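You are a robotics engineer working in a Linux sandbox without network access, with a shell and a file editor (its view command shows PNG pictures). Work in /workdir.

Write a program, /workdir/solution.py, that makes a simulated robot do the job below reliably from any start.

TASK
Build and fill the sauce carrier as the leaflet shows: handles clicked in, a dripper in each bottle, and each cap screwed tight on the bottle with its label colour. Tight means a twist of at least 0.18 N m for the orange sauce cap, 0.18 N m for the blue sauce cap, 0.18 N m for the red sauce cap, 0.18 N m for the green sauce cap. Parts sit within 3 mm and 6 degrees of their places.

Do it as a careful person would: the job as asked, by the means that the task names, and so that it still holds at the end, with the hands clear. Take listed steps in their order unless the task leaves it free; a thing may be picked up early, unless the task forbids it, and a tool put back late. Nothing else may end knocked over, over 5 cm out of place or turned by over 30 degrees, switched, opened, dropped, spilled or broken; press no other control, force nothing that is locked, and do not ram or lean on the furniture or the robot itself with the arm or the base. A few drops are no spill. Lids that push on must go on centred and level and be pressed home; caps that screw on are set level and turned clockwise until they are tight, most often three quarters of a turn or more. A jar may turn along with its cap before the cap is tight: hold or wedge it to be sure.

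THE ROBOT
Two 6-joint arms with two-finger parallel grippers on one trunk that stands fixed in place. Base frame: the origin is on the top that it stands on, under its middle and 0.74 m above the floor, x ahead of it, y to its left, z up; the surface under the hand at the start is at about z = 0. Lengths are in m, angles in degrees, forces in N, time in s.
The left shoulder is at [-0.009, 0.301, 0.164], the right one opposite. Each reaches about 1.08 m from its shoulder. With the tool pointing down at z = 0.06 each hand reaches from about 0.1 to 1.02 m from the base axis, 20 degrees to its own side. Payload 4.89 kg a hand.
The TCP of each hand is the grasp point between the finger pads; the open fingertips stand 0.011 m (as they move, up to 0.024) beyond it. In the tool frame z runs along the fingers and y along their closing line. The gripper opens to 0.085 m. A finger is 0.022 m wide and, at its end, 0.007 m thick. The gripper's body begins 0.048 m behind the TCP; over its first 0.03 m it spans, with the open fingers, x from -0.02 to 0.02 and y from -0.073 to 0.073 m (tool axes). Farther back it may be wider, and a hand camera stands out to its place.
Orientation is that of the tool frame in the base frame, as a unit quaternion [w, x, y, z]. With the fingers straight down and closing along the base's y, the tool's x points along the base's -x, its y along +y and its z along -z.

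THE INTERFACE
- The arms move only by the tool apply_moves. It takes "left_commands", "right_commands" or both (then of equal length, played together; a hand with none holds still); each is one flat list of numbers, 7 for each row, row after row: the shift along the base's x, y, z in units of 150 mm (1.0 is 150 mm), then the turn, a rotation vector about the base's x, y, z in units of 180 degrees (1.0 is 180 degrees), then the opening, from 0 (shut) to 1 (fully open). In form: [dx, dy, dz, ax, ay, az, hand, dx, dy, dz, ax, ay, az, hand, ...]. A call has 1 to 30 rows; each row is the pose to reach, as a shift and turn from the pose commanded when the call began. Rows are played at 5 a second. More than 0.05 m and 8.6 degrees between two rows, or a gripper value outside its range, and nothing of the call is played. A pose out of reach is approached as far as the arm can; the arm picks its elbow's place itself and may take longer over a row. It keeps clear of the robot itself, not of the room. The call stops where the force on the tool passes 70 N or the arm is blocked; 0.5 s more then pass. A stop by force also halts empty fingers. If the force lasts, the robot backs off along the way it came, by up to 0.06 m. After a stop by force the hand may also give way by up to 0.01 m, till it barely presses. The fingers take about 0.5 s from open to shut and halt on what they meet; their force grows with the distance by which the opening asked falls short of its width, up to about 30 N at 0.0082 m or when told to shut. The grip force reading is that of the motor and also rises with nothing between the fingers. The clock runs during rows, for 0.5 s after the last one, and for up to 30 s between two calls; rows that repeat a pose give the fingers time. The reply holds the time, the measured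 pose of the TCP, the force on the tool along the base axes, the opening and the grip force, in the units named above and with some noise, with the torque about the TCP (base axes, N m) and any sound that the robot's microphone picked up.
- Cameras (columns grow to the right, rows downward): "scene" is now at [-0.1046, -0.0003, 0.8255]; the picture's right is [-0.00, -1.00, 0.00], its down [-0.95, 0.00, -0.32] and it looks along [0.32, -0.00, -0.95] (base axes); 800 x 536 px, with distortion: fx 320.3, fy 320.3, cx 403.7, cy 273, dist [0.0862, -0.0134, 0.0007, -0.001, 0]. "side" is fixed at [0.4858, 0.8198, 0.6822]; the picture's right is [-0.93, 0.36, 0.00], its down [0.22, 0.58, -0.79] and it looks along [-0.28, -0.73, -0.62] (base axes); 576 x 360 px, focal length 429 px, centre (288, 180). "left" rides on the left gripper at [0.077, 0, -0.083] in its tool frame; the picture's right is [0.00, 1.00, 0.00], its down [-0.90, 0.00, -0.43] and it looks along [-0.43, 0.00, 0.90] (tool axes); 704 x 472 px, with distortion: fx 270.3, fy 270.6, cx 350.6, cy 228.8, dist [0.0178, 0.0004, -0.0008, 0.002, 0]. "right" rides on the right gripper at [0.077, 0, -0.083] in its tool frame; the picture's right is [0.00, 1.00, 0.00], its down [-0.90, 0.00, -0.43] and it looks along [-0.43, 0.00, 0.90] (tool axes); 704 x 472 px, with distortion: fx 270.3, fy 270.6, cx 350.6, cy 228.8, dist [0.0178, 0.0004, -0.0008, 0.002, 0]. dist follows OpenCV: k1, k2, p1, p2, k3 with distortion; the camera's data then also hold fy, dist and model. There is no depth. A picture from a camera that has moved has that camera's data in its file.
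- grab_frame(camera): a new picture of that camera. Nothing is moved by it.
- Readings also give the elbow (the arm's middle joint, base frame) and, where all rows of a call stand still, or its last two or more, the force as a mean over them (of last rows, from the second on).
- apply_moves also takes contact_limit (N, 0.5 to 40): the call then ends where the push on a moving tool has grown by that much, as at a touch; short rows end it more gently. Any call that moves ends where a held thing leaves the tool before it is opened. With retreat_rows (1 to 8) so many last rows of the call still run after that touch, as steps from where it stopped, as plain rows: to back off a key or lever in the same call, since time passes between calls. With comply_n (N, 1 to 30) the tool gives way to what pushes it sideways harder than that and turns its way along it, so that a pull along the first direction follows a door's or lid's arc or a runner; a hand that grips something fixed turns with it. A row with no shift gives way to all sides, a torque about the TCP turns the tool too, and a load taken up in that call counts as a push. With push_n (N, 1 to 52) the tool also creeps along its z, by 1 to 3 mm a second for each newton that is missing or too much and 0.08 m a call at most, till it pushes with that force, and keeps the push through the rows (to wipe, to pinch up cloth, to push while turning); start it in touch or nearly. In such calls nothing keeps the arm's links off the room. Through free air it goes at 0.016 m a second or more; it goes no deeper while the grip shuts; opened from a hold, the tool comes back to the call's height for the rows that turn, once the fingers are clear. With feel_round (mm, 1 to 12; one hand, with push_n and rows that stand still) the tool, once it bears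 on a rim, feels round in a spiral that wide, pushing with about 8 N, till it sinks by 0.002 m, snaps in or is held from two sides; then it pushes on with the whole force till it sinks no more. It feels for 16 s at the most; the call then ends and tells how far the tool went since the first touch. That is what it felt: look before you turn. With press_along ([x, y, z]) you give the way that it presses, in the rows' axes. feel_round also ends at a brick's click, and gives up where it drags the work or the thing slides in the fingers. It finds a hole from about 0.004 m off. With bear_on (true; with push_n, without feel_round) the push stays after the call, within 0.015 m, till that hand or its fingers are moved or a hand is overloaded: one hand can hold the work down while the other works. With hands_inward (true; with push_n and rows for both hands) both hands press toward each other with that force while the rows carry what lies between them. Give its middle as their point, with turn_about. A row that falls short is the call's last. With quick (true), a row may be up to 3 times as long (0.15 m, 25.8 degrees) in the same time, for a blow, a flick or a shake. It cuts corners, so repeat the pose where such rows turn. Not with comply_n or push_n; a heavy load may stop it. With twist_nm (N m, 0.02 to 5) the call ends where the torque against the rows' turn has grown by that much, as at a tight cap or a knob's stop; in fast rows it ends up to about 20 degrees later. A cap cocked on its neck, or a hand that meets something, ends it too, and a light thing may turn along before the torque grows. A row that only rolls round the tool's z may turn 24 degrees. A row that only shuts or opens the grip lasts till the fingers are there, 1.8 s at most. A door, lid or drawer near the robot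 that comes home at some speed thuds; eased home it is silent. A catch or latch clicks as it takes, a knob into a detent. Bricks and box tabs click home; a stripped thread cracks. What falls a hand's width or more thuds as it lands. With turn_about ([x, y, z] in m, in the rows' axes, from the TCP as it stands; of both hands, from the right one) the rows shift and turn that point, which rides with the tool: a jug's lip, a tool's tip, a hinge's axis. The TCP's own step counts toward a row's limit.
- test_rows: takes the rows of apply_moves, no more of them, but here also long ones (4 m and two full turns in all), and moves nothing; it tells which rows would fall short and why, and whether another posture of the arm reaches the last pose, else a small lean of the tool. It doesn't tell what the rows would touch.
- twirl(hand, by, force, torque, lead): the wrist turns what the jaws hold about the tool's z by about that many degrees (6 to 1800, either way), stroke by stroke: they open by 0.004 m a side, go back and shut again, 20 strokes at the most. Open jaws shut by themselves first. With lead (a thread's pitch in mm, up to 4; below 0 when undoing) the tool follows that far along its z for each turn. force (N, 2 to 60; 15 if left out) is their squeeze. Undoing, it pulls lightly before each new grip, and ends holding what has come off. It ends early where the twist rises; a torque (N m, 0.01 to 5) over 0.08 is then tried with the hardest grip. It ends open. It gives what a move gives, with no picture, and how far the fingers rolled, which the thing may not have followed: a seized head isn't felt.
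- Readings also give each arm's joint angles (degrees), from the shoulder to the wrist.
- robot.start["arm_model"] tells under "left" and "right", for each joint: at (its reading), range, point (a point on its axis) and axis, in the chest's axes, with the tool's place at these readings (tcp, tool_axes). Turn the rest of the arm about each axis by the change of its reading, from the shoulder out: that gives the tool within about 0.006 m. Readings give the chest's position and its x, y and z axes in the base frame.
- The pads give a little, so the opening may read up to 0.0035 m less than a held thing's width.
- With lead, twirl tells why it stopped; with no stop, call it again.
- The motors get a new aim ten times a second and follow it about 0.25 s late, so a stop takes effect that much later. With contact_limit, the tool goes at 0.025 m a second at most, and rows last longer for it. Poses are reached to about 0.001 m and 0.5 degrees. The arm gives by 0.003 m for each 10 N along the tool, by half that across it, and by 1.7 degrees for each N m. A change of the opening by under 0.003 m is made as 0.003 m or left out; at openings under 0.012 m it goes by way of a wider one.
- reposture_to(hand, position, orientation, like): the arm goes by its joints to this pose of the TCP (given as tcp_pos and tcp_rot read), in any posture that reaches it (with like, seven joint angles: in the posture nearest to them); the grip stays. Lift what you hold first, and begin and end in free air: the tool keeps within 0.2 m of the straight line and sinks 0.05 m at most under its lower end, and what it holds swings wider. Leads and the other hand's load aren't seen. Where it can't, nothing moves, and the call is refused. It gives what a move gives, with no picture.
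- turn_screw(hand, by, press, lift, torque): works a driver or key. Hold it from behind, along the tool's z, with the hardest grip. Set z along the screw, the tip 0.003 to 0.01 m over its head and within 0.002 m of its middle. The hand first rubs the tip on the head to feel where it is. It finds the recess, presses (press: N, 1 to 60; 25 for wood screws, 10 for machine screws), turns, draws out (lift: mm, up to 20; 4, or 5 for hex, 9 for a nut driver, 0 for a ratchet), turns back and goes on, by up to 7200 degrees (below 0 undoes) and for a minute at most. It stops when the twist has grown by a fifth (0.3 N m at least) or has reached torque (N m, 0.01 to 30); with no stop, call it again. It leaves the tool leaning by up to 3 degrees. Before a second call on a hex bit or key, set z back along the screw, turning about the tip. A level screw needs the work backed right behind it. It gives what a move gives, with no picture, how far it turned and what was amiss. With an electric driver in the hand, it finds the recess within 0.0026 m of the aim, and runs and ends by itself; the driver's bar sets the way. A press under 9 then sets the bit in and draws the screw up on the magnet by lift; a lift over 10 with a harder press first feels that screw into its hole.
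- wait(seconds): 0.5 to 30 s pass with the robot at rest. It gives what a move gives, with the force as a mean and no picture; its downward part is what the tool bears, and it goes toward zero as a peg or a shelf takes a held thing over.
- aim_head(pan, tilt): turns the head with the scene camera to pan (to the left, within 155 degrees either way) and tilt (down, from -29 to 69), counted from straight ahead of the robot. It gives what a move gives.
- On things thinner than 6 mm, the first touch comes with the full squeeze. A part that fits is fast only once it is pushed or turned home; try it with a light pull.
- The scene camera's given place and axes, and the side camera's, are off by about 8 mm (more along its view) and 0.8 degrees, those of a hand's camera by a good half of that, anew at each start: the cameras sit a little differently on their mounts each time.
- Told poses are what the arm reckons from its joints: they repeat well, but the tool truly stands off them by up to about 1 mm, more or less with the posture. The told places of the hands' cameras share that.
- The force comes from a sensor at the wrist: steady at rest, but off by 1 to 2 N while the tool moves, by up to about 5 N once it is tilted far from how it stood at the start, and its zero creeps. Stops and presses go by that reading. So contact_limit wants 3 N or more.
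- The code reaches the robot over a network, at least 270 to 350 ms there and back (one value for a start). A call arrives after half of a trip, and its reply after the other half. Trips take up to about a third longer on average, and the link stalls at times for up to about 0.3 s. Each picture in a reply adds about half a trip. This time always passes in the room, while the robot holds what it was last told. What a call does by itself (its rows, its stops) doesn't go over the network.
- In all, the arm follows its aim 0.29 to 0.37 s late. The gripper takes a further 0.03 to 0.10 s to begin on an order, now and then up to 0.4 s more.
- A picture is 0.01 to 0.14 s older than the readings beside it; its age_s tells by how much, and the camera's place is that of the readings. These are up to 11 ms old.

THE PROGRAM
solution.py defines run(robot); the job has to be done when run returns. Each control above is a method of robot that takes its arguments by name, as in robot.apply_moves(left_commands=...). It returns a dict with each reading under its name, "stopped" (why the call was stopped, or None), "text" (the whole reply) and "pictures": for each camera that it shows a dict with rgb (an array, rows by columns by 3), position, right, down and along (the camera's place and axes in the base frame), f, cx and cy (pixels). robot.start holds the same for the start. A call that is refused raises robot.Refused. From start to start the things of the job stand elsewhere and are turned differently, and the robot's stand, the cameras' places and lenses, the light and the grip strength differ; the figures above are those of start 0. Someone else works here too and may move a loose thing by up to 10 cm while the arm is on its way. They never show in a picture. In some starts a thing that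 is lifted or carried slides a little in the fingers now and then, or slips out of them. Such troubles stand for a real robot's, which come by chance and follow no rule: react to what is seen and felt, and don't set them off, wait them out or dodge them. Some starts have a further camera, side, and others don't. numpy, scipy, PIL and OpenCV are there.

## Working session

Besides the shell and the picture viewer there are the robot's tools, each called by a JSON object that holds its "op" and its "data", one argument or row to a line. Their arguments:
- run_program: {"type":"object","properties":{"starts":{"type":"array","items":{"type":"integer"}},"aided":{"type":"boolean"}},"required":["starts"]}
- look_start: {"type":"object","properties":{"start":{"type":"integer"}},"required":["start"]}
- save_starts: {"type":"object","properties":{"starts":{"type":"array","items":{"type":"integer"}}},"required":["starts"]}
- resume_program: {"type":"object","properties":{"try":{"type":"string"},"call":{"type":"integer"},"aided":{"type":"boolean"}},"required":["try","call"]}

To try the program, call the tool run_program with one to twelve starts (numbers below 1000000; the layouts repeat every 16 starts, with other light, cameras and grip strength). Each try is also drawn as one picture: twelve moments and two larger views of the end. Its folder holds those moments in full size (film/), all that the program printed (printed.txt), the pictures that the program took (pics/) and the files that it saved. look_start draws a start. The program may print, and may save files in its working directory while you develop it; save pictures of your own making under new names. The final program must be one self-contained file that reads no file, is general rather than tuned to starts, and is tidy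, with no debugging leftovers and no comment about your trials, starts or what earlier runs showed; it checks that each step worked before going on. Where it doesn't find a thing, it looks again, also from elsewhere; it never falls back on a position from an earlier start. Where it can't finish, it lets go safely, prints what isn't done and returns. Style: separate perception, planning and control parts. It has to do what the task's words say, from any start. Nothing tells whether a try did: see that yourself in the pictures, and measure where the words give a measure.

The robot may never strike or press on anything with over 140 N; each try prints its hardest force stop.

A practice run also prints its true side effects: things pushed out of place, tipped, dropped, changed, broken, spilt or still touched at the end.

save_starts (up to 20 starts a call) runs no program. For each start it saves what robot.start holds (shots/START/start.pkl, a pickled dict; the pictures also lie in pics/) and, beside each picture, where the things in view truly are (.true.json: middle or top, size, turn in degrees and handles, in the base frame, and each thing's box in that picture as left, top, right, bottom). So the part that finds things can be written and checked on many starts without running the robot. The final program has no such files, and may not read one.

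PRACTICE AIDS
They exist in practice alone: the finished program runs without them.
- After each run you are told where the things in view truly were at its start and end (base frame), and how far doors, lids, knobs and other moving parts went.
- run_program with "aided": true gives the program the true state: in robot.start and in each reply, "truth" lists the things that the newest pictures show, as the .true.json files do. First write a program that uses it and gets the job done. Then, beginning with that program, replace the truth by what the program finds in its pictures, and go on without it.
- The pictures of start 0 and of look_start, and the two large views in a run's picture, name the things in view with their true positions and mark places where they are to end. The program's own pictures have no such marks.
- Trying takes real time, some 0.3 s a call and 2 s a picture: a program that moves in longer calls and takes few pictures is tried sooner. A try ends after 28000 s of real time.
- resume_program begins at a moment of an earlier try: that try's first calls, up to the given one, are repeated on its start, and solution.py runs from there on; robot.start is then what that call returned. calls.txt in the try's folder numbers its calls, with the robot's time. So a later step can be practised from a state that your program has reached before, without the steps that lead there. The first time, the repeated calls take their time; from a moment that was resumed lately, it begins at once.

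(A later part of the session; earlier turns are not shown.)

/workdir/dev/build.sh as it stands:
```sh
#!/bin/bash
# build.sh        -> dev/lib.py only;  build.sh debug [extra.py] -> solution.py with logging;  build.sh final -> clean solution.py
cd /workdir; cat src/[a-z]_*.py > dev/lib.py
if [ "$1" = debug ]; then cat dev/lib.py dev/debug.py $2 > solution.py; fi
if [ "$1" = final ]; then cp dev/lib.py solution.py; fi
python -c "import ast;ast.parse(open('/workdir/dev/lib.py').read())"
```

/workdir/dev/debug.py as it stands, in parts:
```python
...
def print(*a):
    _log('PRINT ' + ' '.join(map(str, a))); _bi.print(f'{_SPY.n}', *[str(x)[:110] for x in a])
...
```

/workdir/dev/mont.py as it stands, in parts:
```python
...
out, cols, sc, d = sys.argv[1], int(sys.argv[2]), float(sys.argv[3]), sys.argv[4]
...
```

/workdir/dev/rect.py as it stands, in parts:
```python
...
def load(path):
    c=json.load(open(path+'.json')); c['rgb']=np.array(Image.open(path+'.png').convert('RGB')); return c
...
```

```bash
cd /workdir; cat src/i_job.py
```

```text
# ======================================================================================
# Control: looking at things and handling them
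# ======================================================================================

SOCKET_DEPTH = 0.018
INSECURE_SLIDE = 0.01


class Bench:
    """Both hands at work: they get about, look, pick things up and set them down."""

    def __init__(self, robot):
        readings = dict(robot.start)
        self.hands = {side: Hand(robot, readings, side) for side in SIDES}
        self.scene = Scene()
        self.planner = Planner(self.scene, {side: hand.linkage for side, hand in self.hands.items()},
                               lambda side: self.hands[side].posture)
        self.origin = None

    def move(self, hand, posture):
        """Brings an arm to a posture by a free way past the other arm."""
        route = self.planner.route(hand.side, posture, max(hand.width, hand.opening), hand.load_points,
                                   self.hands[OTHER[hand.side]].load)
        if route is None:
            raise Hindrance(hand.side, posture, "has no free way")
        hand.follow(route)

    def go(self, hand, posture):
        """Parks the other arm, and brings this one to a posture."""
        other = self.hands[OTHER[hand.side]]
        for arm, goal in (other, self.planner.parking(other.side)), (hand, posture):
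            if length((goal - arm.posture) * TRAVEL_WEIGHTS) > (0.03 if arm is other else 0.002):
                self.move(arm, goal)

    def view_from(self, hand):
        """A new picture by a hand's camera."""
        screens = [(shape_of(CAMERA_POLE), np.eye(4))]
        for arm in self.hands.values():
            capsules = arm.linkage.capsules(arm.posture[None])[0]
            screens += [(shape_of(capsules[:Linkage.ELBOW] if arm is hand else capsules), np.eye(4)),
                        (hand_shape(arm.width), arm.pose)]
        return View(hand.picture(), hand.pose @ hand.mount, tuple(screens))

    def look_at(self, hand, *things):
        """Measures the things and the hand's load from where the hand is."""
        view, places = self.view_from(hand), [thing.corners for thing in things]
        if hand.load:
            hand.load_pose = pose_in_hand(view, hand.load.kind, hand.pose, hand.load_as_grasped)
            hand.load.pose = hand.pose @ hand.load_pose
        self.scene.update(view)
        for thing, place in zip(things, places):
            if not self.scene.measure(view, thing) or length(thing.corners - place).max() > 0.018:
                raise Hindrance(hand.side, hand.posture, f"does not see the {thing.kind.name} where it was")
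        return view

    def get_ready(self):
        """Draws the arms up and in, finds where their cameras sit and looks round their shoulders."""
        for hand in self.hands.values():
            hand.unfold()
            heading, reach = hand.posture[:2]
            pictures = [hand.picture()]
            for posture in ((heading, reach, CRUISE, 0, 0, 0),
                            (heading, 0.36, CRUISE, 0, 0, 0),
                            (heading, 0.36, CRUISE, 0, 0, hand.linkage.outward * 100 * DEG)):
                hand.follow([np.array(posture)])
                pictures.append(hand.picture())
            hand.mount = measure_mount(pictures)
            hand.gains = measure_gains(pictures, hand.mount)
            self.look_at(hand)

    def find(self, *kinds):
        """Looks from one place after another till no thing of these kinds is lacking."""
        looks = []
        while self.scene.lacking(*kinds):
            lacking = self.scene.lacking(*kinds)
            if len(looks) == 20:
                self.scene.believe_lying(*lacking)
                raise Setback("it can't find: " + ", ".join(kind.name for kind in lacking))
            target = self.planner.next_target(lacking, looks)
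            hand = self.go_to_see(target, max(kind.viewing_distance for kind in lacking),
                                  [view.eye for view, _ in looks])
            looks.append((self.view_from(hand), target))
            self.scene.update(looks[-1][0], widen=0.02 * max(len(looks) - 6, 0))

    def go_to_see(self, target, nearest, earlier_eyes):
        for side, posture in self.planner.viewpoints(target, nearest, earlier_eyes)[:6]:
            try:
                self.go(self.hands[side], posture)
                return self.hands[side]
            except Setback as setback:
                print(f"Trying another viewpoint: {setback}.")
        raise Setback("no viewpoint can be reached")

    def stand_before(self, hand, thing, grip, opening):
        """Brings the hand to a little short of a grip on a thing, from where it can take a close look."""
        hand.opening = min(opening, FULLY_OPEN)
        self.go(hand, hand.posture_for(backed_off(thing.pose @ grip, STAND_OFF)))
        if abs(hand.width - hand.opening) > 3 * MM:
            hand.set_opening(opening)

    def grasp(self, thing, transfer):
        """Shuts the transfer's hand on a thing. Gives the thing's pose in the tool frame."""
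        hand, pinch = self.hands[transfer.side], transfer.pinch
        self.stand_before(hand, thing, transfer.grip, pinch.opening)
        self.look_at(hand, thing)
        hand.close_in(backed_off(thing.pose @ transfer.grip, 2 * MM * pinch.by_feel))
        if pinch.by_feel:
            hand.set_opening((pinch.width + 3.5) * MM)
            hand.touch_down(6 * MM)
            hand.glide(raised(hand.pose, -1.2 * MM))
            hand.set_opening(pinch.width * MM, gripping=True)
        planned = inverse(transfer.grip)
        miss = difference(inverse(hand.pose) @ thing.pose, planned)
        if not hand.pinch(pinch.width * MM):
            self.scene.disbelieve(thing)
            raise Setback(f"the fingers did not close on the {thing.kind.name}")
        on_its_shoulder = pinch.by_feel and thing.kind not in PLATES
        return nudged(planned, miss * [1, 0, not on_its_shoulder, 0, 1, 0])

    def pick_up(self, part, transfer):
        """Grasps and lifts a part. If it slides far between the pads, it goes straight back down."""
        hand, pose_in_tool = self.hands[transfer.side], self.grasp(part, transfer)
        self.origin, grasp = (part.pose, part.carrier), hand.pose
        hand.hold(part, pose_in_tool)
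        hand.glide(raised(grasp, LIFT))
        self.look_at(hand)
        if (hand.pose @ pose_in_tool - part.pose)[2, 3] > INSECURE_SLIDE:
            hand.touch_down(LIFT + 3 * MM)
            if hand.height - grasp[2, 3] > INSECURE_SLIDE / 2:
                self.release(hand, *self.origin)
                raise Setback(f"the {part.kind.name} slid in the fingers")
            hand.hold(part, pose_in_tool)
            hand.glide(raised(grasp, LIFT))
        return hand

    def hover_over(self, hand, goal, height):
        self.go(hand, hand.posture_for(raised(goal @ inverse(hand.load_pose), height)))

    def hand_over(self, giver, transfer):
        """Brings the load to where the other hand takes it. Gives that hand."""
        part, onward, taker = giver.load, transfer.onward, self.hands[transfer.onward.side]
        self.hover_over(giver, transfer.goal @ transfer.spin, 0)
        grip = part.pose @ inverse(transfer.spin) @ onward.grip
        taker.set_opening(onward.pinch.opening)
        self.move(taker, taker.posture_for(backed_off(grip, STAND_OFF)))
        taker.close_in(grip)
        if not taker.pinch(onward.pinch.width * MM):
            taker.back_off()
            raise Setback(f"the other hand did not close on the {part.kind.name}")
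        giver.let_go()
        taker.hold(part, inverse(onward.grip))
        self.origin = next(((socket, tray) for tray in self.scene.all_of(part.kind.tray)
                            for socket in self.scene.sockets_for(part.kind)), self.origin)
        giver.back_off()
        return taker

    @staticmethod
    def lower_load(hand, goal, height):
        """Lowers the load from a height above its goal. Tells at what height it bears, or None."""
        aim = goal @ inverse(hand.load_pose)
        if not hand.glide(raised(aim, height), CAREFUL, contact_limit=5):
            hand.settle_at(raised(aim, height))
            if not (hand.load.kind is SLAT and hand.wiggle_in() or hand.touch_down(height + 0.016)):
                return None
        return hand.height - aim[2, 3]

    def slide_in(self, hand, goal, depth, slack, offsets):
        """Slides the load down a seat till it bears within `slack` of its goal.

        Where it bears on an edge, it is lifted and tried at the next offset. If none will do,
        it ends above the seat again and gives False.
        """
        height = depth
        hand.glide(raised(goal @ inverse(hand.load_pose), depth + 0.014), CAREFUL)
        for trial in trial_poses(hand.load.kind, goal, hand.pose, offsets):
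            height = self.lower_load(hand, trial, height + 3 * MM)
            if height is None:
                break
            if height < slack:
                return True
            hand.glide(raised(hand.pose, 3 * MM))
        hand.glide(raised(hand.pose, goal[2, 3] + depth + HOVER - hand.load.pose[2, 3]))
        return False

    @staticmethod
    def release(hand, pose, carrier, state=LOOSE):
        part = hand.load
        hand.let_go()
        part.pose, part.state, part.carrier = pose, state, carrier
        hand.back_off()

    def set_down(self, hand, spot, carrier=None):
        """Stands the load on a free spot, or in a socket of the carrier."""
        self.hover_over(hand, spot, LIFT)
        self.look_at(hand)
        if not self.slide_in(hand, spot, SOCKET_DEPTH, 0.012, SEARCH_ROUNDS[1]):
            raise Setback(f"the {hand.load.kind.name} can't be set down")
        self.release(hand, spot, carrier)

    def draw_out(self, part):
        """Moves a lying part some way out of a tight place with shut fingers. True if they met it."""
        plan = None if is_upright(part.pose) else self.planner.drawing_out(part)
        if plan is None:
            return False
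        side, pose, stroke = plan
        hand, grip = self.hands[side], inverse(part.pose) @ pose
        self.stand_before(hand, part, grip, 0)
        self.look_at(hand, part)
        if part.kind in PLATES:
            hand.close_in(part.pose @ grip)
            hand.glide(shift(stroke) @ hand.pose, CAREFUL, contact_limit=6)
            stroke = hand.pose[:3, 3] - (part.pose @ grip)[:3, 3] - 0.007 * unit(stroke)
        else:
            hand.close_in(raised(part.pose @ grip, 0.012))
            if not hand.touch_down(0.017):
                return False
            hand.wipe(stroke)
            stroke = stroke / 2
        part.pose, part.doubted = shift(stroke) @ part.pose, True
        return True

    def recover(self):
        """Leaves both hands empty and clear of the things. A load goes back where it came from."""
        for hand in self.hands.values():
            if hand.load:
                if hand.among_things:
                    hand.among_things = False
                    hand.glide(raised(hand.pose, LIFT))
                self.set_down(hand, *self.origin)
            if hand.among_things:
                hand.withdraw()
                self.look_at(hand)

    def stand_clear(self):
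        """Lowers any load till it bears and lets go, and parks both arms."""
        for hand in sorted(self.hands.values(), key=lambda hand: not (hand.load or hand.among_things)):
            try:
                if hand.load:
                    hand.touch_down(hand.height)
                hand.withdraw()
                self.go(hand, self.planner.parking(hand.side))
            except Setback as setback:
                print(f"The {hand.side} hand stays where it is: {setback}.")


# ======================================================================================
# Control: the job
# ======================================================================================

TIGHT_TWIST = 0.18
TIGHT_CAP_HEIGHT = 0.14
THREAD_ANGLE = 660 * DEG
HARD_PRESS = 51
SEATED = 2.5 * MM
ATTEMPTS = 8


class Job:
    """Builds the carrier step by step, as the leaflet shows."""

    def __init__(self, robot):
        self.bench = Bench(robot)
        self.hands, self.scene, self.planner = self.bench.hands, self.bench.scene, self.bench.planner
        self.fastenings = {CAP: (self.screw_on, self.centre), HANDLE: (self.click_in,)}
        self.parts_in = {}
        self.finished = set()
        self.approved_base = None

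    @property
    def base(self):
        return self.scene.all_of(BASE)[0]

    def support_of(self, seat):
        """The thing that takes the seat's part."""
        if seat.kind in (DRIPPER, CAP):
            return next(part for other, part in self.parts_in.items()
                        if other.kind is BOTTLE and other.sauce == seat.sauce)
        return self.base

    def goal_of(self, seat):
        goal, support = seat.pose_on(self.base.pose), self.support_of(seat)
        if support.kind is BOTTLE:
            goal[:2, 3] = support.pose[:2, 3]
        return goal

    # ---- bringing things ----

    def bring_base_within_reach(self):
        """Slides the base a little if the arms can't do all their work on it where it stands."""
        if self.approved_base and length(self.base.corners - self.approved_base.corners).max() < 0.015:
            return
        slide = None if self.planner.can_finish_on(self.base.pose) else self.planner.base_shift(self.base)
        if slide:
            hand = self.hands[slide.side]
            self.bench.grasp(self.base, slide)
            try:
                hand.glide(slide.goal @ slide.grip, CAREFUL, contact_limit=15)
            finally:
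                reached = hand.pose @ inverse(slide.grip)
                self.scene.move(self.base, standing(reached[:3, 3] * [1, 1, 0], yaw_of(reached)))
            hand.withdraw()
            self.bench.look_at(hand, self.base)
        self.approved_base = copy.copy(self.base)

    def insert(self, hand, seat, spin):
        part, support, depth = hand.load, self.support_of(seat), seat.depth * MM
        self.bench.hover_over(hand, self.goal_of(seat) @ spin, depth + HOVER)
        for either in self.hands.values():
            either.heard_click = False
        for offsets in SEARCH_ROUNDS:
            self.bench.look_at(hand, support)
            goal = self.goal_of(seat) @ spin
            if self.bench.slide_in(hand, goal, depth, seat.slack * MM, offsets):
                felt_home = part.pose[2, 3] < goal[2, 3] + SEATED
                self.bench.release(hand, goal, support, FITTED)
                self.parts_in[seat] = part
                if (seat.kind not in self.fastenings and felt_home
                        and self.scene.measure(self.bench.view_from(hand), part)):
                    self.finished.add(seat)
                return
        raise Setback(f"the {seat} does not go down into its place")

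    def choose_transfer(self, seats):
        """Gives one of these seats, its part's pose there, a part for it and the transfer that brings it nearer."""
        for self.planner.housing_berth in USUAL_BERTH, TIGHT_BERTH:
            for seat, part in itertools.product(self.planner.in_order(seats, self.base), self.scene.besides()):
                goal = self.goal_of(seat)
                transfer = seat.takes(part) and self.planner.transfer(part, goal, seat.depth * MM + HOVER)
                if transfer:
                    return seat, goal, part, transfer
        part = next(filter(seats[0].takes, self.scene.besides()), None)
        if part and not self.bench.draw_out(part):
            self.scene.disbelieve(part)
        raise Setback(f"no hand can bring the {seats[0]}")

    def bring(self, seats):
        """Takes a part one move nearer to one of these seats."""
        self.bench.find(BASE, seats[0].kind)
        self.bring_base_within_reach()
        seat, goal, part, transfer = self.choose_transfer(seats)
        hand = self.bench.pick_up(part, transfer)
        if transfer.onward:
            hand, transfer = self.bench.hand_over(hand, transfer), transfer.onward
        if transfer.goal is goal:
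            self.insert(hand, seat, transfer.spin)
        else:
            self.bench.set_down(hand, transfer.goal @ transfer.spin)

    # ---- fastening ----

    def stand_over(self, cap, turned=0):
        """Brings a hand over a cap, turned by about this angle from where its stroke begins.

        Gives the hand, its grip on the cap and the spins open to it.
        """
        plan = self.planner.turning(cap.top)
        if plan is None:
            raise Setback("no hand can turn the cap")
        hand, spins = self.hands[plan[0]], plan[1][:, 5]
        grip = inverse(cap.pose) @ hand.linkage.poses(plan[1])[np.argmin(np.abs(spins[0] - turned - spins))]
        self.bench.stand_before(hand, cap, grip, CAP_WIDTH + FINGER_PLAY)
        self.scene.refer_to(self.bench.look_at(hand, cap), self.base)
        return hand, cap.pose @ grip, spins

    @staticmethod
    def pinch_cap(hand):
        if not hand.pinch(CAP_WIDTH):
            raise Setback("the fingers did not close on the cap")

    def screw_on(self, seat):
        """Runs a cap down its thread between the fingers, and tightens it."""
        cap = self.parts_in[seat]
        hand, grip, spins = self.stand_over(cap)
        if cap.pose[2, 3] > TIGHT_CAP_HEIGHT + MM:
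            hand.close_in(grip)
            strokes = int(np.ceil(THREAD_ANGLE / np.ptp(spins) - 0.01))
            for _ in range(strokes):
                self.pinch_cap(hand)
                hand.spin_to(spins[0] - THREAD_ANGLE / strokes, cap.top, push_n=8)
                point = np.r_[cap.top[:2], hand.height]
                hand.let_go()
                hand.spin_to(spins[0], point, 20 * DEG, quick=True)
        self.tighten(hand, cap, spins)

    @staticmethod
    def tighten(hand, cap, spins):
        """Turns a cap under pressing fingertips till they slip on it.

        The pressure wedges the bottle against the base, so that it can't turn along.
        """
        touch_height = TIGHT_CAP_HEIGHT + CAP.shape.bounds.high[2] + fingertip(0)
        hand.glide(shift(np.r_[cap.top[:2], touch_height + 0.012] - hand.pose[:3, 3]) @ hand.pose)
        hand.set_opening(0)
        idle = hand.twist
        if not hand.touch_down(0.017) or abs(hand.height - touch_height) > 2.5 * MM:
            raise Setback("the cap did not run down its thread")
        cap.pose[2, 3] = TIGHT_CAP_HEIGHT
        hand.press(HARD_PRESS)
        twists, given_way = [0], np.zeros(2)
        for spin in spins[3:27:3]:
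            given_way += hand.pose[:2, 3] - cap.top[:2]
            hand.spin_to(spin, cap.top, 4 * DEG, push_n=HARD_PRESS, bear_on=True)
            twists.append(hand.twist - idle)
            if sorted(twists)[-2] > 1.35 * TIGHT_TWIST:
                break
        hand.ease_off(given_way)
        hand.back_off()
        if sorted(twists)[-2] < 1.25 * TIGHT_TWIST:
            raise Setback(f"the cap took a twist of only {sorted(twists)[-2]:.2f} N m")

    def centre(self, seat):
        """Lifts a bottle by its cap back to the middle of its cell, if tightening has moved it.

        It is measured from two sides, so that the camera's errors cancel.
        """
        cap, bottle = self.parts_in[seat], self.support_of(seat)
        for tolerance in np.array([1.4, 1.5, 1.7, 1.9]) * MM:
            error = np.zeros(3)
            for turned in np.pi, 0:
                hand, grip, _ = self.stand_over(cap, turned)
                error[:2] += (seat.pose_on(self.base.pose)[:2, 3] - cap.top[:2]) / 2
            bottle.pose[:2, 3] = cap.top[:2]
            if length(error) < tolerance:
                return
            hand.close_in(grip)
            self.pinch_cap(hand)
            lifted = raised(hand.pose, 5 * MM)
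            hand.glide(lifted)
            hand.settle_at(shift(error) @ lifted, beyond=grip[2, 3] - bottle.pose[2, 3])
            hand.touch_down(0.011)
            hand.withdraw()
        raise Setback("the bottle does not stay in the middle of its cell")

    def stand_to_press(self, part):
        """Brings shut fingers over a part. Gives the hand, and its pose on the part's top in the part's frame."""
        plan = self.planner.pressing(part, standing(part.top, yaw_of(part.pose)))
        if plan is None:
            raise Setback(f"no hand can press the {part.kind.name}")
        hand, grip = self.hands[plan[0]], inverse(part.pose) @ plan[1]
        self.bench.stand_before(hand, part, grip, 0)
        return hand, grip

    def feel_height(self, seat):
        """Makes sure, by a touch on its top, of a part that was not both felt and seen to go home."""
        part = self.parts_in[seat]
        hand, grip = self.stand_to_press(part)
        touched = hand.glide(raised(part.pose @ grip, 0.02), CAREFUL, contact_limit=5) or hand.touch_down(0.026)
        excess = hand.height - (part.pose @ grip)[2, 3]
        hand.back_off()
        if not touched or excess > SEATED:
            part.pose, part.doubted = raised(part.pose, max(excess, 0)), not touched
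            self.start_over(seat)

    def click_in(self, seat):
        handle = self.parts_in[seat]
        hand, grip = self.stand_to_press(handle)
        self.bench.look_at(hand, handle)
        hand.close_in(raised(handle.pose @ grip, 0.01))
        if not hand.touch_down(0.016):
            raise Setback("the fingers met no handle")
        hand.press(HARD_PRESS)
        hand.ease_off()
        hand.back_off()
        if not any(hand.heard_click for hand in self.hands.values()):
            raise Setback("the handle did not click")

    def start_over(self, seat):
        """Counts a seat as empty again, so that its part is taken up and fitted anew."""
        print(f"The {seat} does not sit in its place.")
        part = self.parts_in.pop(seat)
        part.state, part.carrier = LOOSE, None if part.doubted else part.carrier

    # ---- the whole ----

    def persist(self, action, *arguments):
        """Does something, starting over after setbacks. True if it worked in the end."""
        for postures in self.planner.hindered.values():
            postures.clear()
        for attempt in range(ATTEMPTS + 1):
            try:
                if attempt:
                    self.bench.recover()
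                if attempt < ATTEMPTS:
                    action(*arguments)
                    return True
            except Setback as setback:
                print(f"Setback: {setback}.")
                if isinstance(setback, Hindrance):
                    self.planner.hindered[setback.side].append(setback.posture)
        return False

    def do_step(self, seats):
        """Fills the seats of one of the leaflet's steps. True if the next step can follow."""
        for _ in range(4 * len(seats)):
            empty = [seat for seat in seats if seat not in self.parts_in]
            if not empty:
                return True
            if not self.persist(self.bring, empty):
                break
            for seat in (self.parts_in.keys() & empty) - self.finished:
                results = [self.persist(fasten, seat) for fasten in self.fastenings.get(seat.kind, [self.feel_height])]
                if all(results) and seat in self.parts_in:
                    self.finished.add(seat)
        return False

    def run(self):
        if self.persist(self.bench.get_ready) and self.persist(self.bench.find, *FIXTURES, BOTTLE, CAP, HANDLE):
            for step in LEAFLET_STEPS:
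                if not self.do_step(step):
                    break
        self.bench.stand_clear()
        undone = [str(seat) for seat in SEATS if seat not in self.finished]
        print(f"Not done: {', '.join(undone)}." if undone else "The carrier is built and filled.")


def run(robot):
    Job(robot).run()
```

```bash
cd /workdir; ls runs/047_start149/pics/*.png | sed 's/.*\///' | sort -n | awk -F_ '$1>=560 && $1<=720' | tr '\n' ' '; echo; cat dev/mont.py; cat dev/probe.py; cat dev/resume.sh
```

```text
569_left.png 572_left.png 574_left.png 580_left.png 584_left.png 591_left.png 621_left.png 624_left.png 638_left.png 641_left.png 643_left.png 652_left.png 656_left.png 667_left.png 680_left.png 689_left.png 693_left.png 695_left.png 697_left.png 699_left.png 701_left.png 704_left.png 707_left.png 709_left.png 712_left.png 714_left.png 716_left.png 718_left.png 720_left.png 
import sys
from PIL import Image, ImageDraw
# usage: mont.py out cols scale dir files...   (file may have :l,t,r,b crop)
out, cols, sc, d = sys.argv[1], int(sys.argv[2]), float(sys.argv[3]), sys.argv[4]
ims=[]
for f in sys.argv[5:]:
    crop=None
    if ':' in f:
        f,c=f.split(':'); crop=tuple(int(x) for x in c.split(','))
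    im=Image.open(f'{d}/{f}' + ('' if f.endswith('g') and '.' in f else '.png')).convert('RGB')
    if crop: im=im.crop(crop)
    im=im.resize((int(im.width*sc),int(im.height*sc)),Image.BICUBIC if sc>=1 else Image.LANCZOS)
    ImageDraw.Draw(im).text((3,3),f,fill=(255,255,0))
    ims.append(im)
w=max(i.width for i in ims); h=max(i.height for i in ims)
W=Image.new('RGB',(w*cols,h*((len(ims)+cols-1)//cols)))
for i,im in enumerate(ims): W.paste(im,((i%cols)*w,(i//cols)*h))
W.save('/workdir/pics/'+out+'.png')
import pickle
def run(robot):
    out = {}
    r = robot.wait(seconds=0.5)
    out['readings'] = {k: v for k, v in r.items() if k != 'pictures'}
    for cam in ('left', 'right', 'scene', 'side'):
        try: rep = robot.grab_frame(camera=cam)
        except Exception as e: continue
        out[cam] = (rep['pictures'][cam], rep.get('truth'))
    pickle.dump(out, open('probe.pkl', 'wb'))
    print(r['left_tcp_pos'], r['left_tcp_rot'], r['left_width'], r['right_tcp_pos'])
    for t in out['left'][1] or []:
        if 'slat' in t['name'] or 'base' in t['name']: print({k: v for k, v in t.items() if k != 'box'})
#!/bin/bash
# resume.sh RUN_startS N [extra.py]: build solution.py that restores the state stored at look N
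cd /workdir; python - "$1" "$2" <<'P'
import pickle,sys
f=open(f'/workdir/runs/{sys.argv[1]}/looks.pkl','rb')
while True:
    l=pickle.load(f)
    if l['n']==int(sys.argv[2]): break
l.pop('truth'); l.pop('frame')
open('/tmp/_res.py','w').write(f"_RESUME = _pk.loads({pickle.dumps(l)!r})\n")
P
cat $3 /dev/null >> /tmp/_res.py; dev/build.sh debug /tmp/_res.py
```

```bash
cd /workdir; cat src/e_finding.py
```

```text
# ======================================================================================
# Perception: finding things and keeping track of them
# ======================================================================================

CLOSE_SUPPORT, SURE_SUPPORT = 0.32, 0.42
NEAR_OFFSETS = np.r_[[0 * Z], circle(4) * 3 * MM]
FAR_OFFSETS = np.r_[circle(8) * 8 * MM, circle(14) * 14 * MM]
QUICK_SEARCH, THOROUGH_SEARCH = 1.2e5, 2e6


@lru_cache(maxsize=None)
def sketch_of(shape, direction):
    """About eighty outline points and their tangents, as seen from this direction."""
    points, tangents = shape.outline(shape.middle + 0.35 * unit(np.array(direction, float)))
    chosen = np.unique(np.linspace(0, len(points) - 1, 80).astype(int))
    return points[chosen], tangents[chosen]


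def colour_share(view, kind, colours, poses):
    pixels = view.project(apply(poses, kind.skin * MM))
    return view.share(view.picture.has_colour(colours, pixels), pixels)


def rough_scores(view, kind, colours, poses, coarseness):
    """How well colours and edges agree with a thing in each of the poses."""
    scores = colour_share(view, kind, colours, poses)
    scores[scores < 0.55] = 0
    eyes = apply(inverse(poses), [view.eye])[:, 0]
    directions = np.round(3 * unit(eyes - kind.shape.middle))
    for direction in np.unique(directions[scores > 0], axis=0):
        alike = np.all(directions == direction, axis=1) & (scores > 0)
        scores[alike] *= view.share(*view.picture.rough_support(
            *sketch_of(kind.shape, tuple(direction)), inverse(view.pose) @ poses[alike], coarseness))
    return scores


def likely_poses(view, kind, colours, rest, area, floor_at, effort):
    """Searches an area (middle, radius), coarse to fine, for things in one resting pose.

    The best poses come first. None come if it would take more than `effort` trials.
    """
    radius = length(apply(rest, kind.shape.corners)[:, :2]).max()
    on_end = is_upright(rest)
    coarsest = int(np.clip(np.round(np.log2(radius / 0.02)), 1, 3))
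    step = 2 * MM * 2 ** coarsest
    yaws = np.arange(0, 2 * np.pi / (len(kind.spins) if on_end else 1), step / radius)
    turns = not (kind.is_round and on_end)
    span = step * np.arange(-(area[1] // step), area[1] // step + 1)
    places = grid(span, span, [0]) + area[0] * [1, 1, 0]
    places = places[length(places - view.eye) < kind.sight]
    around = np.r_[0.2 * circle(4), 0.6 * circle(6)] * radius + apply(rest, kind.skin * MM)[:, 2].mean() * Z
    pixels = view.project(places[:, None] + around)
    places = places[view.share(view.picture.has_colour(colours, pixels), pixels) > 0]
    states = (places[:, None] + np.outer(yaws if turns else [0], Z)).reshape(-1, 3)
    for coarseness in range(coarsest, -1, -1):
        if not 0 < len(states) < effort:
            return np.zeros((0, 4, 4))
        poses = standing(np.c_[states[:, :2], floor_at(states)], states[:, 2]) @ rest
        scores = np.concatenate([rough_scores(view, kind, colours, poses[first:first + 20000], coarseness)
                                 for first in range(0, len(poses), 20000)])
        kept = np.argsort(-scores)[:min(1000, np.sum(scores > 0.33 * kind.least_support[0]))]
        halves = np.array([-0.5, 0.5]) * MM * 2 ** coarseness
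        states = (states[kept, None] + grid(halves, halves, halves / radius if turns else [0])).reshape(-1, 3)
    return poses[kept]


def distinct(poses, points, gap, count):
    """The first few poses that put the points at least `gap` from where the earlier ones do."""
    chosen = []
    while len(poses) and len(chosen) < count:
        chosen.append(poses[0])
        poses = poses[length(apply(poses, points) - apply(poses[0], points)).max(axis=1) > gap]
    return chosen


def right_way_round(view, kind, pose):
    """Whether the end that faces the camera has a dark hole just if it should. None if that can't be seen."""
    if not kind.hole:
        return True
    ends = apply(pose, [0 * Z, kind.shape.bounds.high * Z])
    nearer = np.argmin(length(ends - view.eye))
    sight = view.eye - ends[nearer]
    if abs(unit(sight) @ pose[:3, 2]) < 0.3 or not view.shows(ends[nearer] - np.outer([0, 1.5 * MM], Z)).all():
        return None
    end_with_hole, rim = kind.hole
    across = unit(np.cross(pose[:3, 2], sight))
    middles = ends[nearer] + grid(*[np.linspace(-MM, MM, 5)] * 2) @ [across, np.cross(across, unit(sight))]
    left, middle, right = (sample(view.picture.rgb, view.project(middles + side * rim * MM * across)).mean(axis=1)
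                           for side in (-1, 0, 1))
    return bool(np.any(middle < 0.86 * np.minimum(left, right)) == (nearer == end_with_hole))


def sighting(view, kind, pose, settled, expected=False):
    """The thing that the view shows at about this pose, or None. Less will do where it is expected.

    `settled(kind, pose)` tells how a thing that lies about there rests on the ground. One that lies
    so that its ends can't be told apart is doubted.
    """
    lying = not is_upright(pose)
    least_support = kind.least_support[lying] * (0.72 if expected else 1)
    yaw_sigma = 3 * DEG if lying or not kind.is_round else 0
    to_camera = inverse(view.pose)
    if lying:
        before, after = apply(np.array([pose, settled(kind, pose)]), [kind.shape.middle])[:, 0]
        pose = settled(kind, shift((view.eye - before) * (after - before)[2] / max((view.eye - before)[2], 0.1)) @ pose)
    for _ in range(1 + lying):
        pose = nudged(pose, fit_edges([(view, kind.shape)], lambda step: [to_camera @ nudged(pose, step)],
                                      [5 * MM, 5 * MM, 0, 0, 0, yaw_sigma], (2.5, 1.4, 0.8)))
        pose = settled(kind, pose) if lying else pose
    match = EdgeMatch(view, kind.shape, pose, 1)
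    skin = apply(pose, kind.skin * MM)
    skin = skin[view.shows(skin)]
    if (match.support < least_support or match.in_sight < kind.least_in_sight or len(skin) < 2
            or view.picture.has_colour(kind.colours, view.project(skin)).mean() < 0.5):
        return None
    way_round = right_way_round(view, kind, pose)
    if way_round is False:
        if not lying:
            return None
        pose = settled(kind, pose @ shift(2 * kind.shape.middle) @ turn(np.pi * X))
    return Thing(kind, pose, (tint_of(view, skin),), match.support, match.weights.sum(),
                 doubted=lying and way_round is None and not expected)


def fit_together(views, things, motion, sigma, spreads_px):
    """Refines the level motion that lays the things, as one body, onto the edges in their views.

    Gives the support and the motion.
    """
    pivot = shift(things[0].middle)
    turns = not (things[0].kind.is_round and is_upright(things[0].pose))

    def moved(step):
        return nudged(pivot, step) @ inverse(pivot) @ motion

    pairs = [(view, thing.kind.shape) for view, thing in zip(views, things)]
    motion = moved(fit_edges(pairs, lambda step: inverse(views[0].pose) @ moved(step) @ [t.pose for t in things],
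                             sigma * np.array([1, 1, 0, 0, 0, 10 * turns]), spreads_px))
    return support_of([EdgeMatch(*pair, motion @ thing.pose, 1.2) for pair, thing in zip(pairs, things)]), motion


def pose_in_hand(view, kind, tool_pose, as_grasped):
    """The held part's pose in the tool frame, as the hand's camera shows it.

    The part may have slid down between the pads, and a handle's round legs may have twisted there.
    Either has to show clearly.
    """
    by_its_faces = kind in PLATES and abs(as_grasped[1, 1]) > 0.9
    shape = kind.shape.crosswise if by_its_faces else kind.shape
    sigmas = [0.5 * MM, 0.5 * MM, 0.4 * MM, 0, 0, 2.5 * DEG * (kind is HANDLE)]

    def fitted(slide):
        pose = raised(tool_pose @ as_grasped, -slide)
        step = fit_edges([(view, shape)], lambda step: [inverse(view.pose) @ nudged(pose, step)], sigmas,
                         (3, 2, 1.2) if kind is HANDLE else (2, 1.2))
        support = EdgeMatch(view, shape, nudged(pose, step), 1).mean_support
        twist = step[5] * (abs(step[5]) > 0.8 * DEG)
        return support - 0.14 if slide else max(support, 0.3), slide, twist

    _, slide, twist = max(map(fitted, np.arange(0, 23, 1.5) * MM))
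    return inverse(tool_pose) @ nudged(tool_pose @ as_grasped, np.r_[-min(slide, 0.012) * Z, twist * Z])


def stances(pose, carrier):
    """The poses that a thing may have about here: in a tray's socket it can lean to either side."""
    if carrier is None or carrier.kind not in TRAYS:
        return [pose]
    leans = turn(np.outer(SOCKET_LEANS, carrier.pose[:3, 1]) * DEG)
    return shift(apply(pose, 7 * MM * Z)) @ leans @ standing(-7 * MM * Z, yaw_of(pose))


def face_plate_forward(view, base):
    """Turns the base's pose so that its brass plate is on its -y side. False if no plate shows."""
    plate = grid(np.linspace(-35, 35, 9), (-43, -40), [13]) * MM
    strips = [apply(base.pose, plate * [1, sign, 1]) for sign in (1, -1)]
    front, back = (np.median(sample(view.picture.rgb, view.project(strip))[:, 1]) for strip in strips)
    if back > front:
        base.pose = base.pose @ turn(np.pi * Z)
    return min(view.shows(strip).mean() for strip in strips) > 0.8 and max(front, back) > 1.2 * min(front, back)


class Scene:
    """What is known of the things on the table. `phantoms` are sightings that a grasp belied."""

    def __init__(self):
        self.things, self.phantoms = [], []

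    def all_of(self, *kinds):
        return [thing for thing in self.things if thing.kind in kinds]

    def sure_of(self, *kinds):
        return [thing for thing in self.all_of(*kinds) if not thing.doubted]

    def besides(self, *things):
        return [thing for thing in self.things if not thing.doubted and thing not in things]

    def riders_of(self, carrier):
        return [thing for thing in self.things if thing.carrier is carrier]

    def missing(self, *kinds):
        return [kind for kind in kinds if len(self.sure_of(kind)) < kind.count]

    def lacking(self, *kinds):
        """The missing kinds that hold up the work: where parts are all alike, one at hand will do."""
        return [kind for kind in self.missing(*kinds)
                if kind.tints or not any(thing.state == LOOSE for thing in self.sure_of(kind))]

    def floor_at(self, places):
        heights = np.zeros(len(places))
        for tray in self.all_of(*TRAYS):
            local = apply(inverse(tray.pose), places * [1, 1, 0] + TRAY_FLOOR * Z)
            heights[tray.kind.shape.bounds.distance(local) < 0] = TRAY_FLOOR
        return heights

    def ground_at(self, places):
        """The heights of the table and the trays, with their rims and racks."""
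        heights = np.zeros(len(places))
        for tray in self.all_of(*TRAYS):
            local = apply(inverse(tray.pose), places)
            for box in tray.kind.shape.solids:
                heights = np.maximum(heights, box.high[2] * (box.beyond(local)[:, :2].max(axis=1) < -0.7 * MM))
        return heights

    def settled(self, kind, pose):
        """The pose in which a part that lies about so rests on the ground: with its weight lowest."""
        along = unit(pose[:3, 2] * [1, 1, 0])
        ways = np.array([along, np.cross(Z, along) * (not kind.is_round)])
        for most_tilt in 0.3, 0.2, 0.05:
            points, centre = apply(pose, kind.shape.surface), apply(pose, kind.shape.centroid)
            rises = np.c_[np.ones(len(points)), (points - centre) @ ways.T]
            rise, *tilts = linprog([1, 0, 0], -rises, points[:, 2] - self.ground_at(points),
                                   bounds=[(-1, 1)] + [(-most_tilt, most_tilt)] * 2).x
            pose = shift(centre + rise * Z) @ turn(np.cross(tilts @ ways, Z)) @ shift(-centre) @ pose
        return pose

    def move(self, thing, pose):
        """Notes a thing's new pose. What it carries goes along with it."""
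        for rider in self.riders_of(thing):
            self.move(rider, pose @ inverse(thing.pose) @ rider.pose)
        thing.pose = pose

    def sockets_for(self, kind):
        """The poses of the tray's sockets for this kind that hold nothing known."""
        poses = [tray.pose @ standing([x * MM, y * MM, TRAY_FLOOR], yaw * DEG)
                 for tray in self.all_of(kind.tray) for x, y, yaw in kind.sockets]
        return [pose for pose in poses if not any(map(Thing(kind, pose).overlaps, self.sure_of(kind)))]

    def presumed(self):
        """What may yet stand in the sockets, for the kinds that have not all been found."""
        return [Thing(kind, pose) for kind in PARTS if len(self.all_of(kind)) < kind.count
                for pose in self.sockets_for(kind) if not self._lie_by(pose, self.all_of(kind))]

    @staticmethod
    def _lie_by(socket, things):
        return any(length((thing.middle - socket[:3, 3])[:2]) < 0.04 for thing in things)

    def haunts(self, *kinds):
        """The areas (middle, radius) where missing things of these kinds are most likely."""
        return ([(thing.middle * [1, 1, 0], 0.13) for thing in self.all_of(*kinds) if thing.doubted]
                + [(tray.middle, 0.16) for tray in self.all_of(*(kind.tray for kind in kinds))])

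    def update(self, view, widen=0.0):
        """Checks the loose things that the view should show, and searches it for missing ones."""
        for kind in KINDS:
            for thing in self.all_of(kind):
                if thing.state == LOOSE and not thing.carrier:
                    self.check(view, thing)
            self._tell_sauces_apart(kind)
            if self.missing(kind):
                self._seek(view, kind, widen)

    def check(self, view, thing):
        """Corrects the pose of a thing that stands free, or marks it as doubted."""
        view, kind = view.past(self.besides(thing)), thing.kind
        distance = length(thing.middle - view.eye)
        in_sight = EdgeMatch(view, kind.shape, thing.pose, 1).in_sight if distance < kind.sight else 0
        if in_sight < kind.least_in_sight:
            return
        sunk = (kind in PARTS and is_upright(thing.pose)) * (self.floor_at(thing.middle[None])[0] - thing.pose[2, 3])
        seen = sighting(view, kind, raised(thing.pose, sunk), self.settled, expected=not thing.doubted)
        if seen is None:
            thing.doubted |= kind in PARTS and distance < 0.8 * kind.sight and in_sight > kind.least_in_sight + 0.15
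            return
        if thing.doubted or abs(sunk) > MM or seen.extent * seen.support > 0.85 * thing.extent * thing.support:
            self.move(thing, seen.pose)
            thing.extent, thing.support = seen.extent, seen.support
        thing.tints += seen.tints
        thing.doubted = seen.doubted

    def measure(self, view, thing):
        """Corrects a thing's pose from a close look. False if it is not there.

        Parts that sit snugly in a carrier have many edges that look alike, so they and the
        carrier are first fitted as one. One that is racked is taken to be there if its tray is.
        """
        whole = thing.carrier if thing.carrier and thing.kind.sockets else thing
        group = [whole] + [rider for rider in self.riders_of(whole) if rider.kind.sockets and not rider.doubted]
        views = [view.past(self.besides(member)) for member in group]
        fits = [fit_together(views, group, shift(offset), 4 * MM, (2.5, 1.4, 0.8)) for offset in NEAR_OFFSETS]
        if whole.kind is BASE and max(support for support, _ in fits) < SURE_SUPPORT:
            fits += [fit_together(views, group, shift(offset), 4 * MM, (2.5, 1.4, 0.8)) for offset in FAR_OFFSETS]
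        support, motion = max(fits, key=lambda fit: fit[0] - 10 * length(apply(fit[1], thing.middle) - thing.middle))
        own_view = view.past(self.besides(thing))
        own_support, own_pose = self._fit_alone(own_view, thing, motion)
        if thing is not whole and whole.kind not in TRAYS:
            support = own_support
        least_support = min(CLOSE_SUPPORT, 0.6 * thing.kind.least_support[0] if is_upright(own_pose) else 1)
        if support < least_support or right_way_round(own_view, thing.kind, own_pose) is False:
            thing.doubted = thing.state == LOOSE and not self.riders_of(thing)
            return False
        self.move(whole, motion @ whole.pose)
        self.move(thing, own_pose if is_upright(own_pose) else self.settled(thing.kind, own_pose))
        thing.doubted = False
        return True

    def refer_to(self, view, carrier):
        """Measures a carrier anew, leaving the things that stand loosely in it where they were seen."""
        loose = [(rider, rider.pose) for rider in self.riders_of(carrier) if not rider.kind.sockets]
        self.measure(view, carrier)
        for rider, pose in loose:
            self.move(rider, pose)

    def disbelieve(self, thing):
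        """Notes that this thing could not be taken where it was seen."""
        self.phantoms.append(Thing(thing.kind, thing.pose))
        thing.doubted = True

    def believe_lying(self, *kinds):
        """Takes things whose ends could not be told apart to lie as they seemed to, till a close look tells."""
        for thing in self.all_of(*kinds):
            if thing.kind.hole and not is_upright(thing.pose):
                thing.doubted = False

    @staticmethod
    def _fit_alone(view, thing, motion):
        """The support and the pose of a thing in its likeliest stance, after about this motion."""
        fits = []
        for leaning, stance in enumerate(stances(thing.pose, thing.carrier)):
            sigma, spreads = (MM, (2, 1.2, 0.8)) if leaning else (0.5 * MM, (1.2, 0.8))
            support, own_motion = fit_together([view], [Thing(thing.kind, stance)], motion, sigma, spreads)
            fits.append((support - 0.1 if leaning else max(support, 0.3), support, own_motion @ stance))
        return max(fits, key=lambda fit: fit[0])[1:]

    def _seek(self, view, kind, widen):
        lost = [thing for thing in self.all_of(kind) if thing.doubted]
        for socket, tray in itertools.product(self.sockets_for(kind), self.all_of(kind.tray)):
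            if widen or self._lie_by(socket, lost):
                self._seek_in_socket(view, kind, stances(socket, tray), tray)
            elif len(self.all_of(kind)) < kind.count:
                self._seek_in_socket(view, kind, [socket], tray)
        if widen or lost or not kind.sockets:
            for middle, radius in self.haunts(kind):
                self._search(view, kind, (middle, radius + widen), THOROUGH_SEARCH)
        if kind.tray is None:
            self._search(view, kind, (view.eye, kind.sight), THOROUGH_SEARCH if widen else QUICK_SEARCH)
        if not self.missing(*TRAYS) and not self.all_of(LEAFLET):
            corners = np.vstack([tray.corners for tray in self.all_of(*TRAYS)])
            behind_trays = [corners[:, 0].max() + 0.015, (corners[:, 1].min() + corners[:, 1].max()) / 2, 0]
            self.things.append(Thing(LEAFLET, shift(behind_trays)))

    def _seek_in_socket(self, view, kind, poses, tray):
        for pose in poses:
            seen = sighting(view.past(self.besides()), kind, pose, self.settled, expected=True)
            if seen and length(seen.pose[:3, 3] - pose[:3, 3]) < 5 * MM:
                seen.pose, seen.carrier = poses[0], tray
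                self._add(seen)
                return

    def _search(self, view, kind, area, effort):
        floor_at = self.floor_at if kind in PARTS else lambda places: np.zeros(len(places))
        found = {thing.sauce for thing in self.sure_of(kind)}
        palettes = [([colour for colour, sauce in zip(kind.colours, SAUCES) if sauce not in found], effort)]
        palettes += [([colour], effort / 5) for colour, sauce in zip(kind.colours, SAUCES) if sauce in found]
        likely_rests = [rest for rest in kind.resting_poses if apply(rest, kind.shape.middle)[2] < 0.1]
        for rest, (colours, trials) in itertools.product(likely_rests, palettes):
            if not self.missing(kind):
                return
            clear_view = view.past(self.besides())
            poses = likely_poses(clear_view, kind, colours, rest, area, floor_at, trials)
            seen = []
            for spot in distinct(poses, [kind.shape.middle], 0.02, kind.count + 2):
                nearby = poses[length(apply(poses - spot, [kind.shape.middle])[:, 0]) <= 0.02]
                tries = [sighting(clear_view, kind, pose, self.settled)
                         for pose in distinct(nearby, kind.shape.bounds.corners, 4 * MM, 3)]
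                seen.append(max(filter(None, tries), key=lambda thing: thing.support, default=None))
            for thing in sorted(filter(None, seen), key=lambda thing: -thing.support):
                if kind is not BASE or face_plate_forward(clear_view, thing):
                    self._add(thing)

    def _add(self, new):
        rivals = self.besides() if new.kind in PARTS else self.sure_of(*FIXTURES)
        belied = [old for old in self.phantoms
                  if old.kind is new.kind and max(length(old.middle - new.middle), length(old.top - new.top)) < 0.008]
        if (not self.missing(new.kind) or len(belied) > 1
                or any(new.overlaps(thing) for thing in rivals if thing is not new.carrier)):
            return
        alike = self.all_of(new.kind)
        stale = [thing for thing in alike if thing.doubted]
        if len(alike) == new.kind.count or any(new.overlaps(thing) for thing in stale):
            old = min(stale, key=lambda thing: length(thing.middle - new.middle))
            self.move(old, new.pose)
            vars(old).update(vars(new))
        else:
            self.things.append(new)
        self._tell_sauces_apart(new.kind)

    def _tell_sauces_apart(self, kind):
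        """Gives the loose things of a kind the sauces that are left, so that their tints agree best."""
        things = [thing for thing in self.sure_of(kind) if thing.state == LOOSE]
        taken = [thing.sauce for thing in self.sure_of(kind) if thing.state != LOOSE]
        if kind.tints and things:
            unlike = cdist([np.median(thing.tints, axis=0) for thing in things], kind.tints, "sqeuclidean")
            for row, column in zip(*linear_sum_assignment(unlike + 100 * np.isin(SAUCES, taken))):
                things[row].sauce = SAUCES[column]
```

```bash
cd /workdir; cat runs/047_start149/pics/621_left.json | head -40; grep -n grab_frame runs/047_start149/calls.txt | awk -F: '{print $2}' | awk '{print $1}' | tr '\n' ' ' | cut -c1-2000; echo;  ls runs/047_start149/pics/*.png | sed 's/.*\///' | sort -n | sed 's/_.*//' | tr '\n' ' '
```

```text
{"position": [0.3475, 0.1459, 0.3287], "right": [0.732, 0.6813, 0.0009], "down": [0.6146, -0.661, 0.4305], "along": [0.2939, -0.3146, -0.9026], "f": 270.3, "cx": 350.6, "cy": 228.8, "fy": 270.6, "dist": [0.0178, 0.0004, -0.0008, 0.002, 0], "model": "radial", "age_s": 0.021}1 3 5 7 8 9 11 13 15 16 19 21 23 30 33 48 54 57 69 71 79 82 93 95 101 104 115 121 132 134 141 144 156 164 167 176 178 187 190 198 200 205 208 220 222 229 232 242 244 257 260 267 269 279 282 292 294 306 309 318 320 331 334 344 346 354 357 369 400 403 405 413 416 423 449 452 454 459 462 473 499 502 514 517 519 525 528 535 564 567 580 583 585 594 598 609 621 630 634 636 638 640 642 645 647 649 652 654 656 658 660 662 665 667 670 672 676 678 681 683 685 687 690 693 695 697 699 701 704 706 708 710 712 714 716 718 723 729 731 733 735 737 739 741 743 745 747 749 751 753 756 758 761 763 766 768 770 774 776 778 780 782 785 788 790 792 794 796 799 801 803 805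 807 809 811 813 818 824 826 828 830 832 834 836 838 840 842 844 846 848 851 854 856 860 862 864 867 870 872 874 876 878 881 884 886 888 890 892 895 897 899 901 903 905 907 909 914 917 920 922 927 929 931 933 936 938 940 942 944 947 950 952 954 956 958 960 964 966 

000 000 000 000 001 003 005 008 009 010 013 015 018 019 023 026 029 038 042 063 070 074 089 092 101 104 117 120 126 130 142 149 162 164 172 175 189 198 201 211 213 223 226 235 237 243 246 259 261 269 272 283 285 299 302 309 312 322 325 336 338 350 354 363 365 377 380 390 392 401 404 416 449 453 455 463 466 473 501 504 506 512 515 526 553 557 569 572 574 580 584 591 621 624 638 641 643 652 656 667 680 689 693 695 697 699 701 704 707 709 712 714 716 718 720 722 725 727 730 732 737 739 742 744 746 748 751 754 756 758 760 762 766 768 770 772 774 776 778 780 785 791 794 796 798 800 802 804 806 808 810 812 814 816 819 821 824 827 830 832 834 838 840 842 844 846 849 852 854 856 858 860 864 866 868 870 872 874 876 878 883 889 891 893 895 898 900 902 904 906 908 910 912 914 917 920 922 926 928 931 934 937 939 941 943 945 948 951 953 955 957 959 962 965 967 969 971 973 975 977 982 985 988 990 995 997 999 1001 1005 1007 1009 1011 1013 1016 1019 1021 1023 1025 1027 1029 1033 1035 
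```

```bash
cd /workdir; python dev/mont.py m149 4 0.55 runs/047_start149/pics 621_left 624_left 638_left 641_left 643_left 652_left 656_left 667_left 680_left 689_left 693_left 695_left 697_left 699_left 701_left 704_left; for n in 621 624 638 641 643 652 656 667 680 689 693 695 697 699 701 704; do python -c "
import json;d=json.load(open('runs/047_start149/pics/${n}_left.json'));print($n,d['position'],d['along'])"; done
```

```text
621 [0.3475, 0.1459, 0.3287] [0.2939, -0.3146, -0.9026]
624 [0.458, 0.0367, 0.3283] [-0.3179, 0.2874, -0.9035]
638 [0.3492, 0.1459, 0.3288] [0.293, -0.3159, -0.9025]
641 [0.457, 0.0363, 0.328] [-0.3209, 0.2919, -0.901]
643 [0.369, 0.3896, 0.1931] [-0.6465, 0.0063, -0.7629]
652 [0.3515, 0.3894, 0.1851] [-0.6473, -0.0047, -0.7622]
656 [0.1065, 0.1962, 0.2143] [0.6147, -0.2213, -0.7571]
667 [0.1278, 0.1884, 0.3041] [0.4056, -0.1488, -0.9018]
680 [0.1779, 0.5104, 0.2181] [0.4274, 0.0009, -0.904]
689 [0.1777, 0.5093, 0.2087] [0.4334, -0.0038, -0.9012]
693 [0.4119, 0.3595, 0.3427] [0.4309, -0.0014, -0.9024]
695 [0.2513, 0.4389, 0.343] [0.4307, -0.0017, -0.9025]
697 [0.2551, 0.2906, 0.3036] [-0.3399, 0.5921, -0.7307]
699 [0.3672, 0.1326, 0.3423] [-0.2166, 0.3743, -0.9016]
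701 [0.4509, 0.2532, 0.4231] [0.2105, 0.3657, -0.9067]
704 [0.1749, 0.6297, 0.3035] [-0.3394, -0.5983, -0.7258]
```

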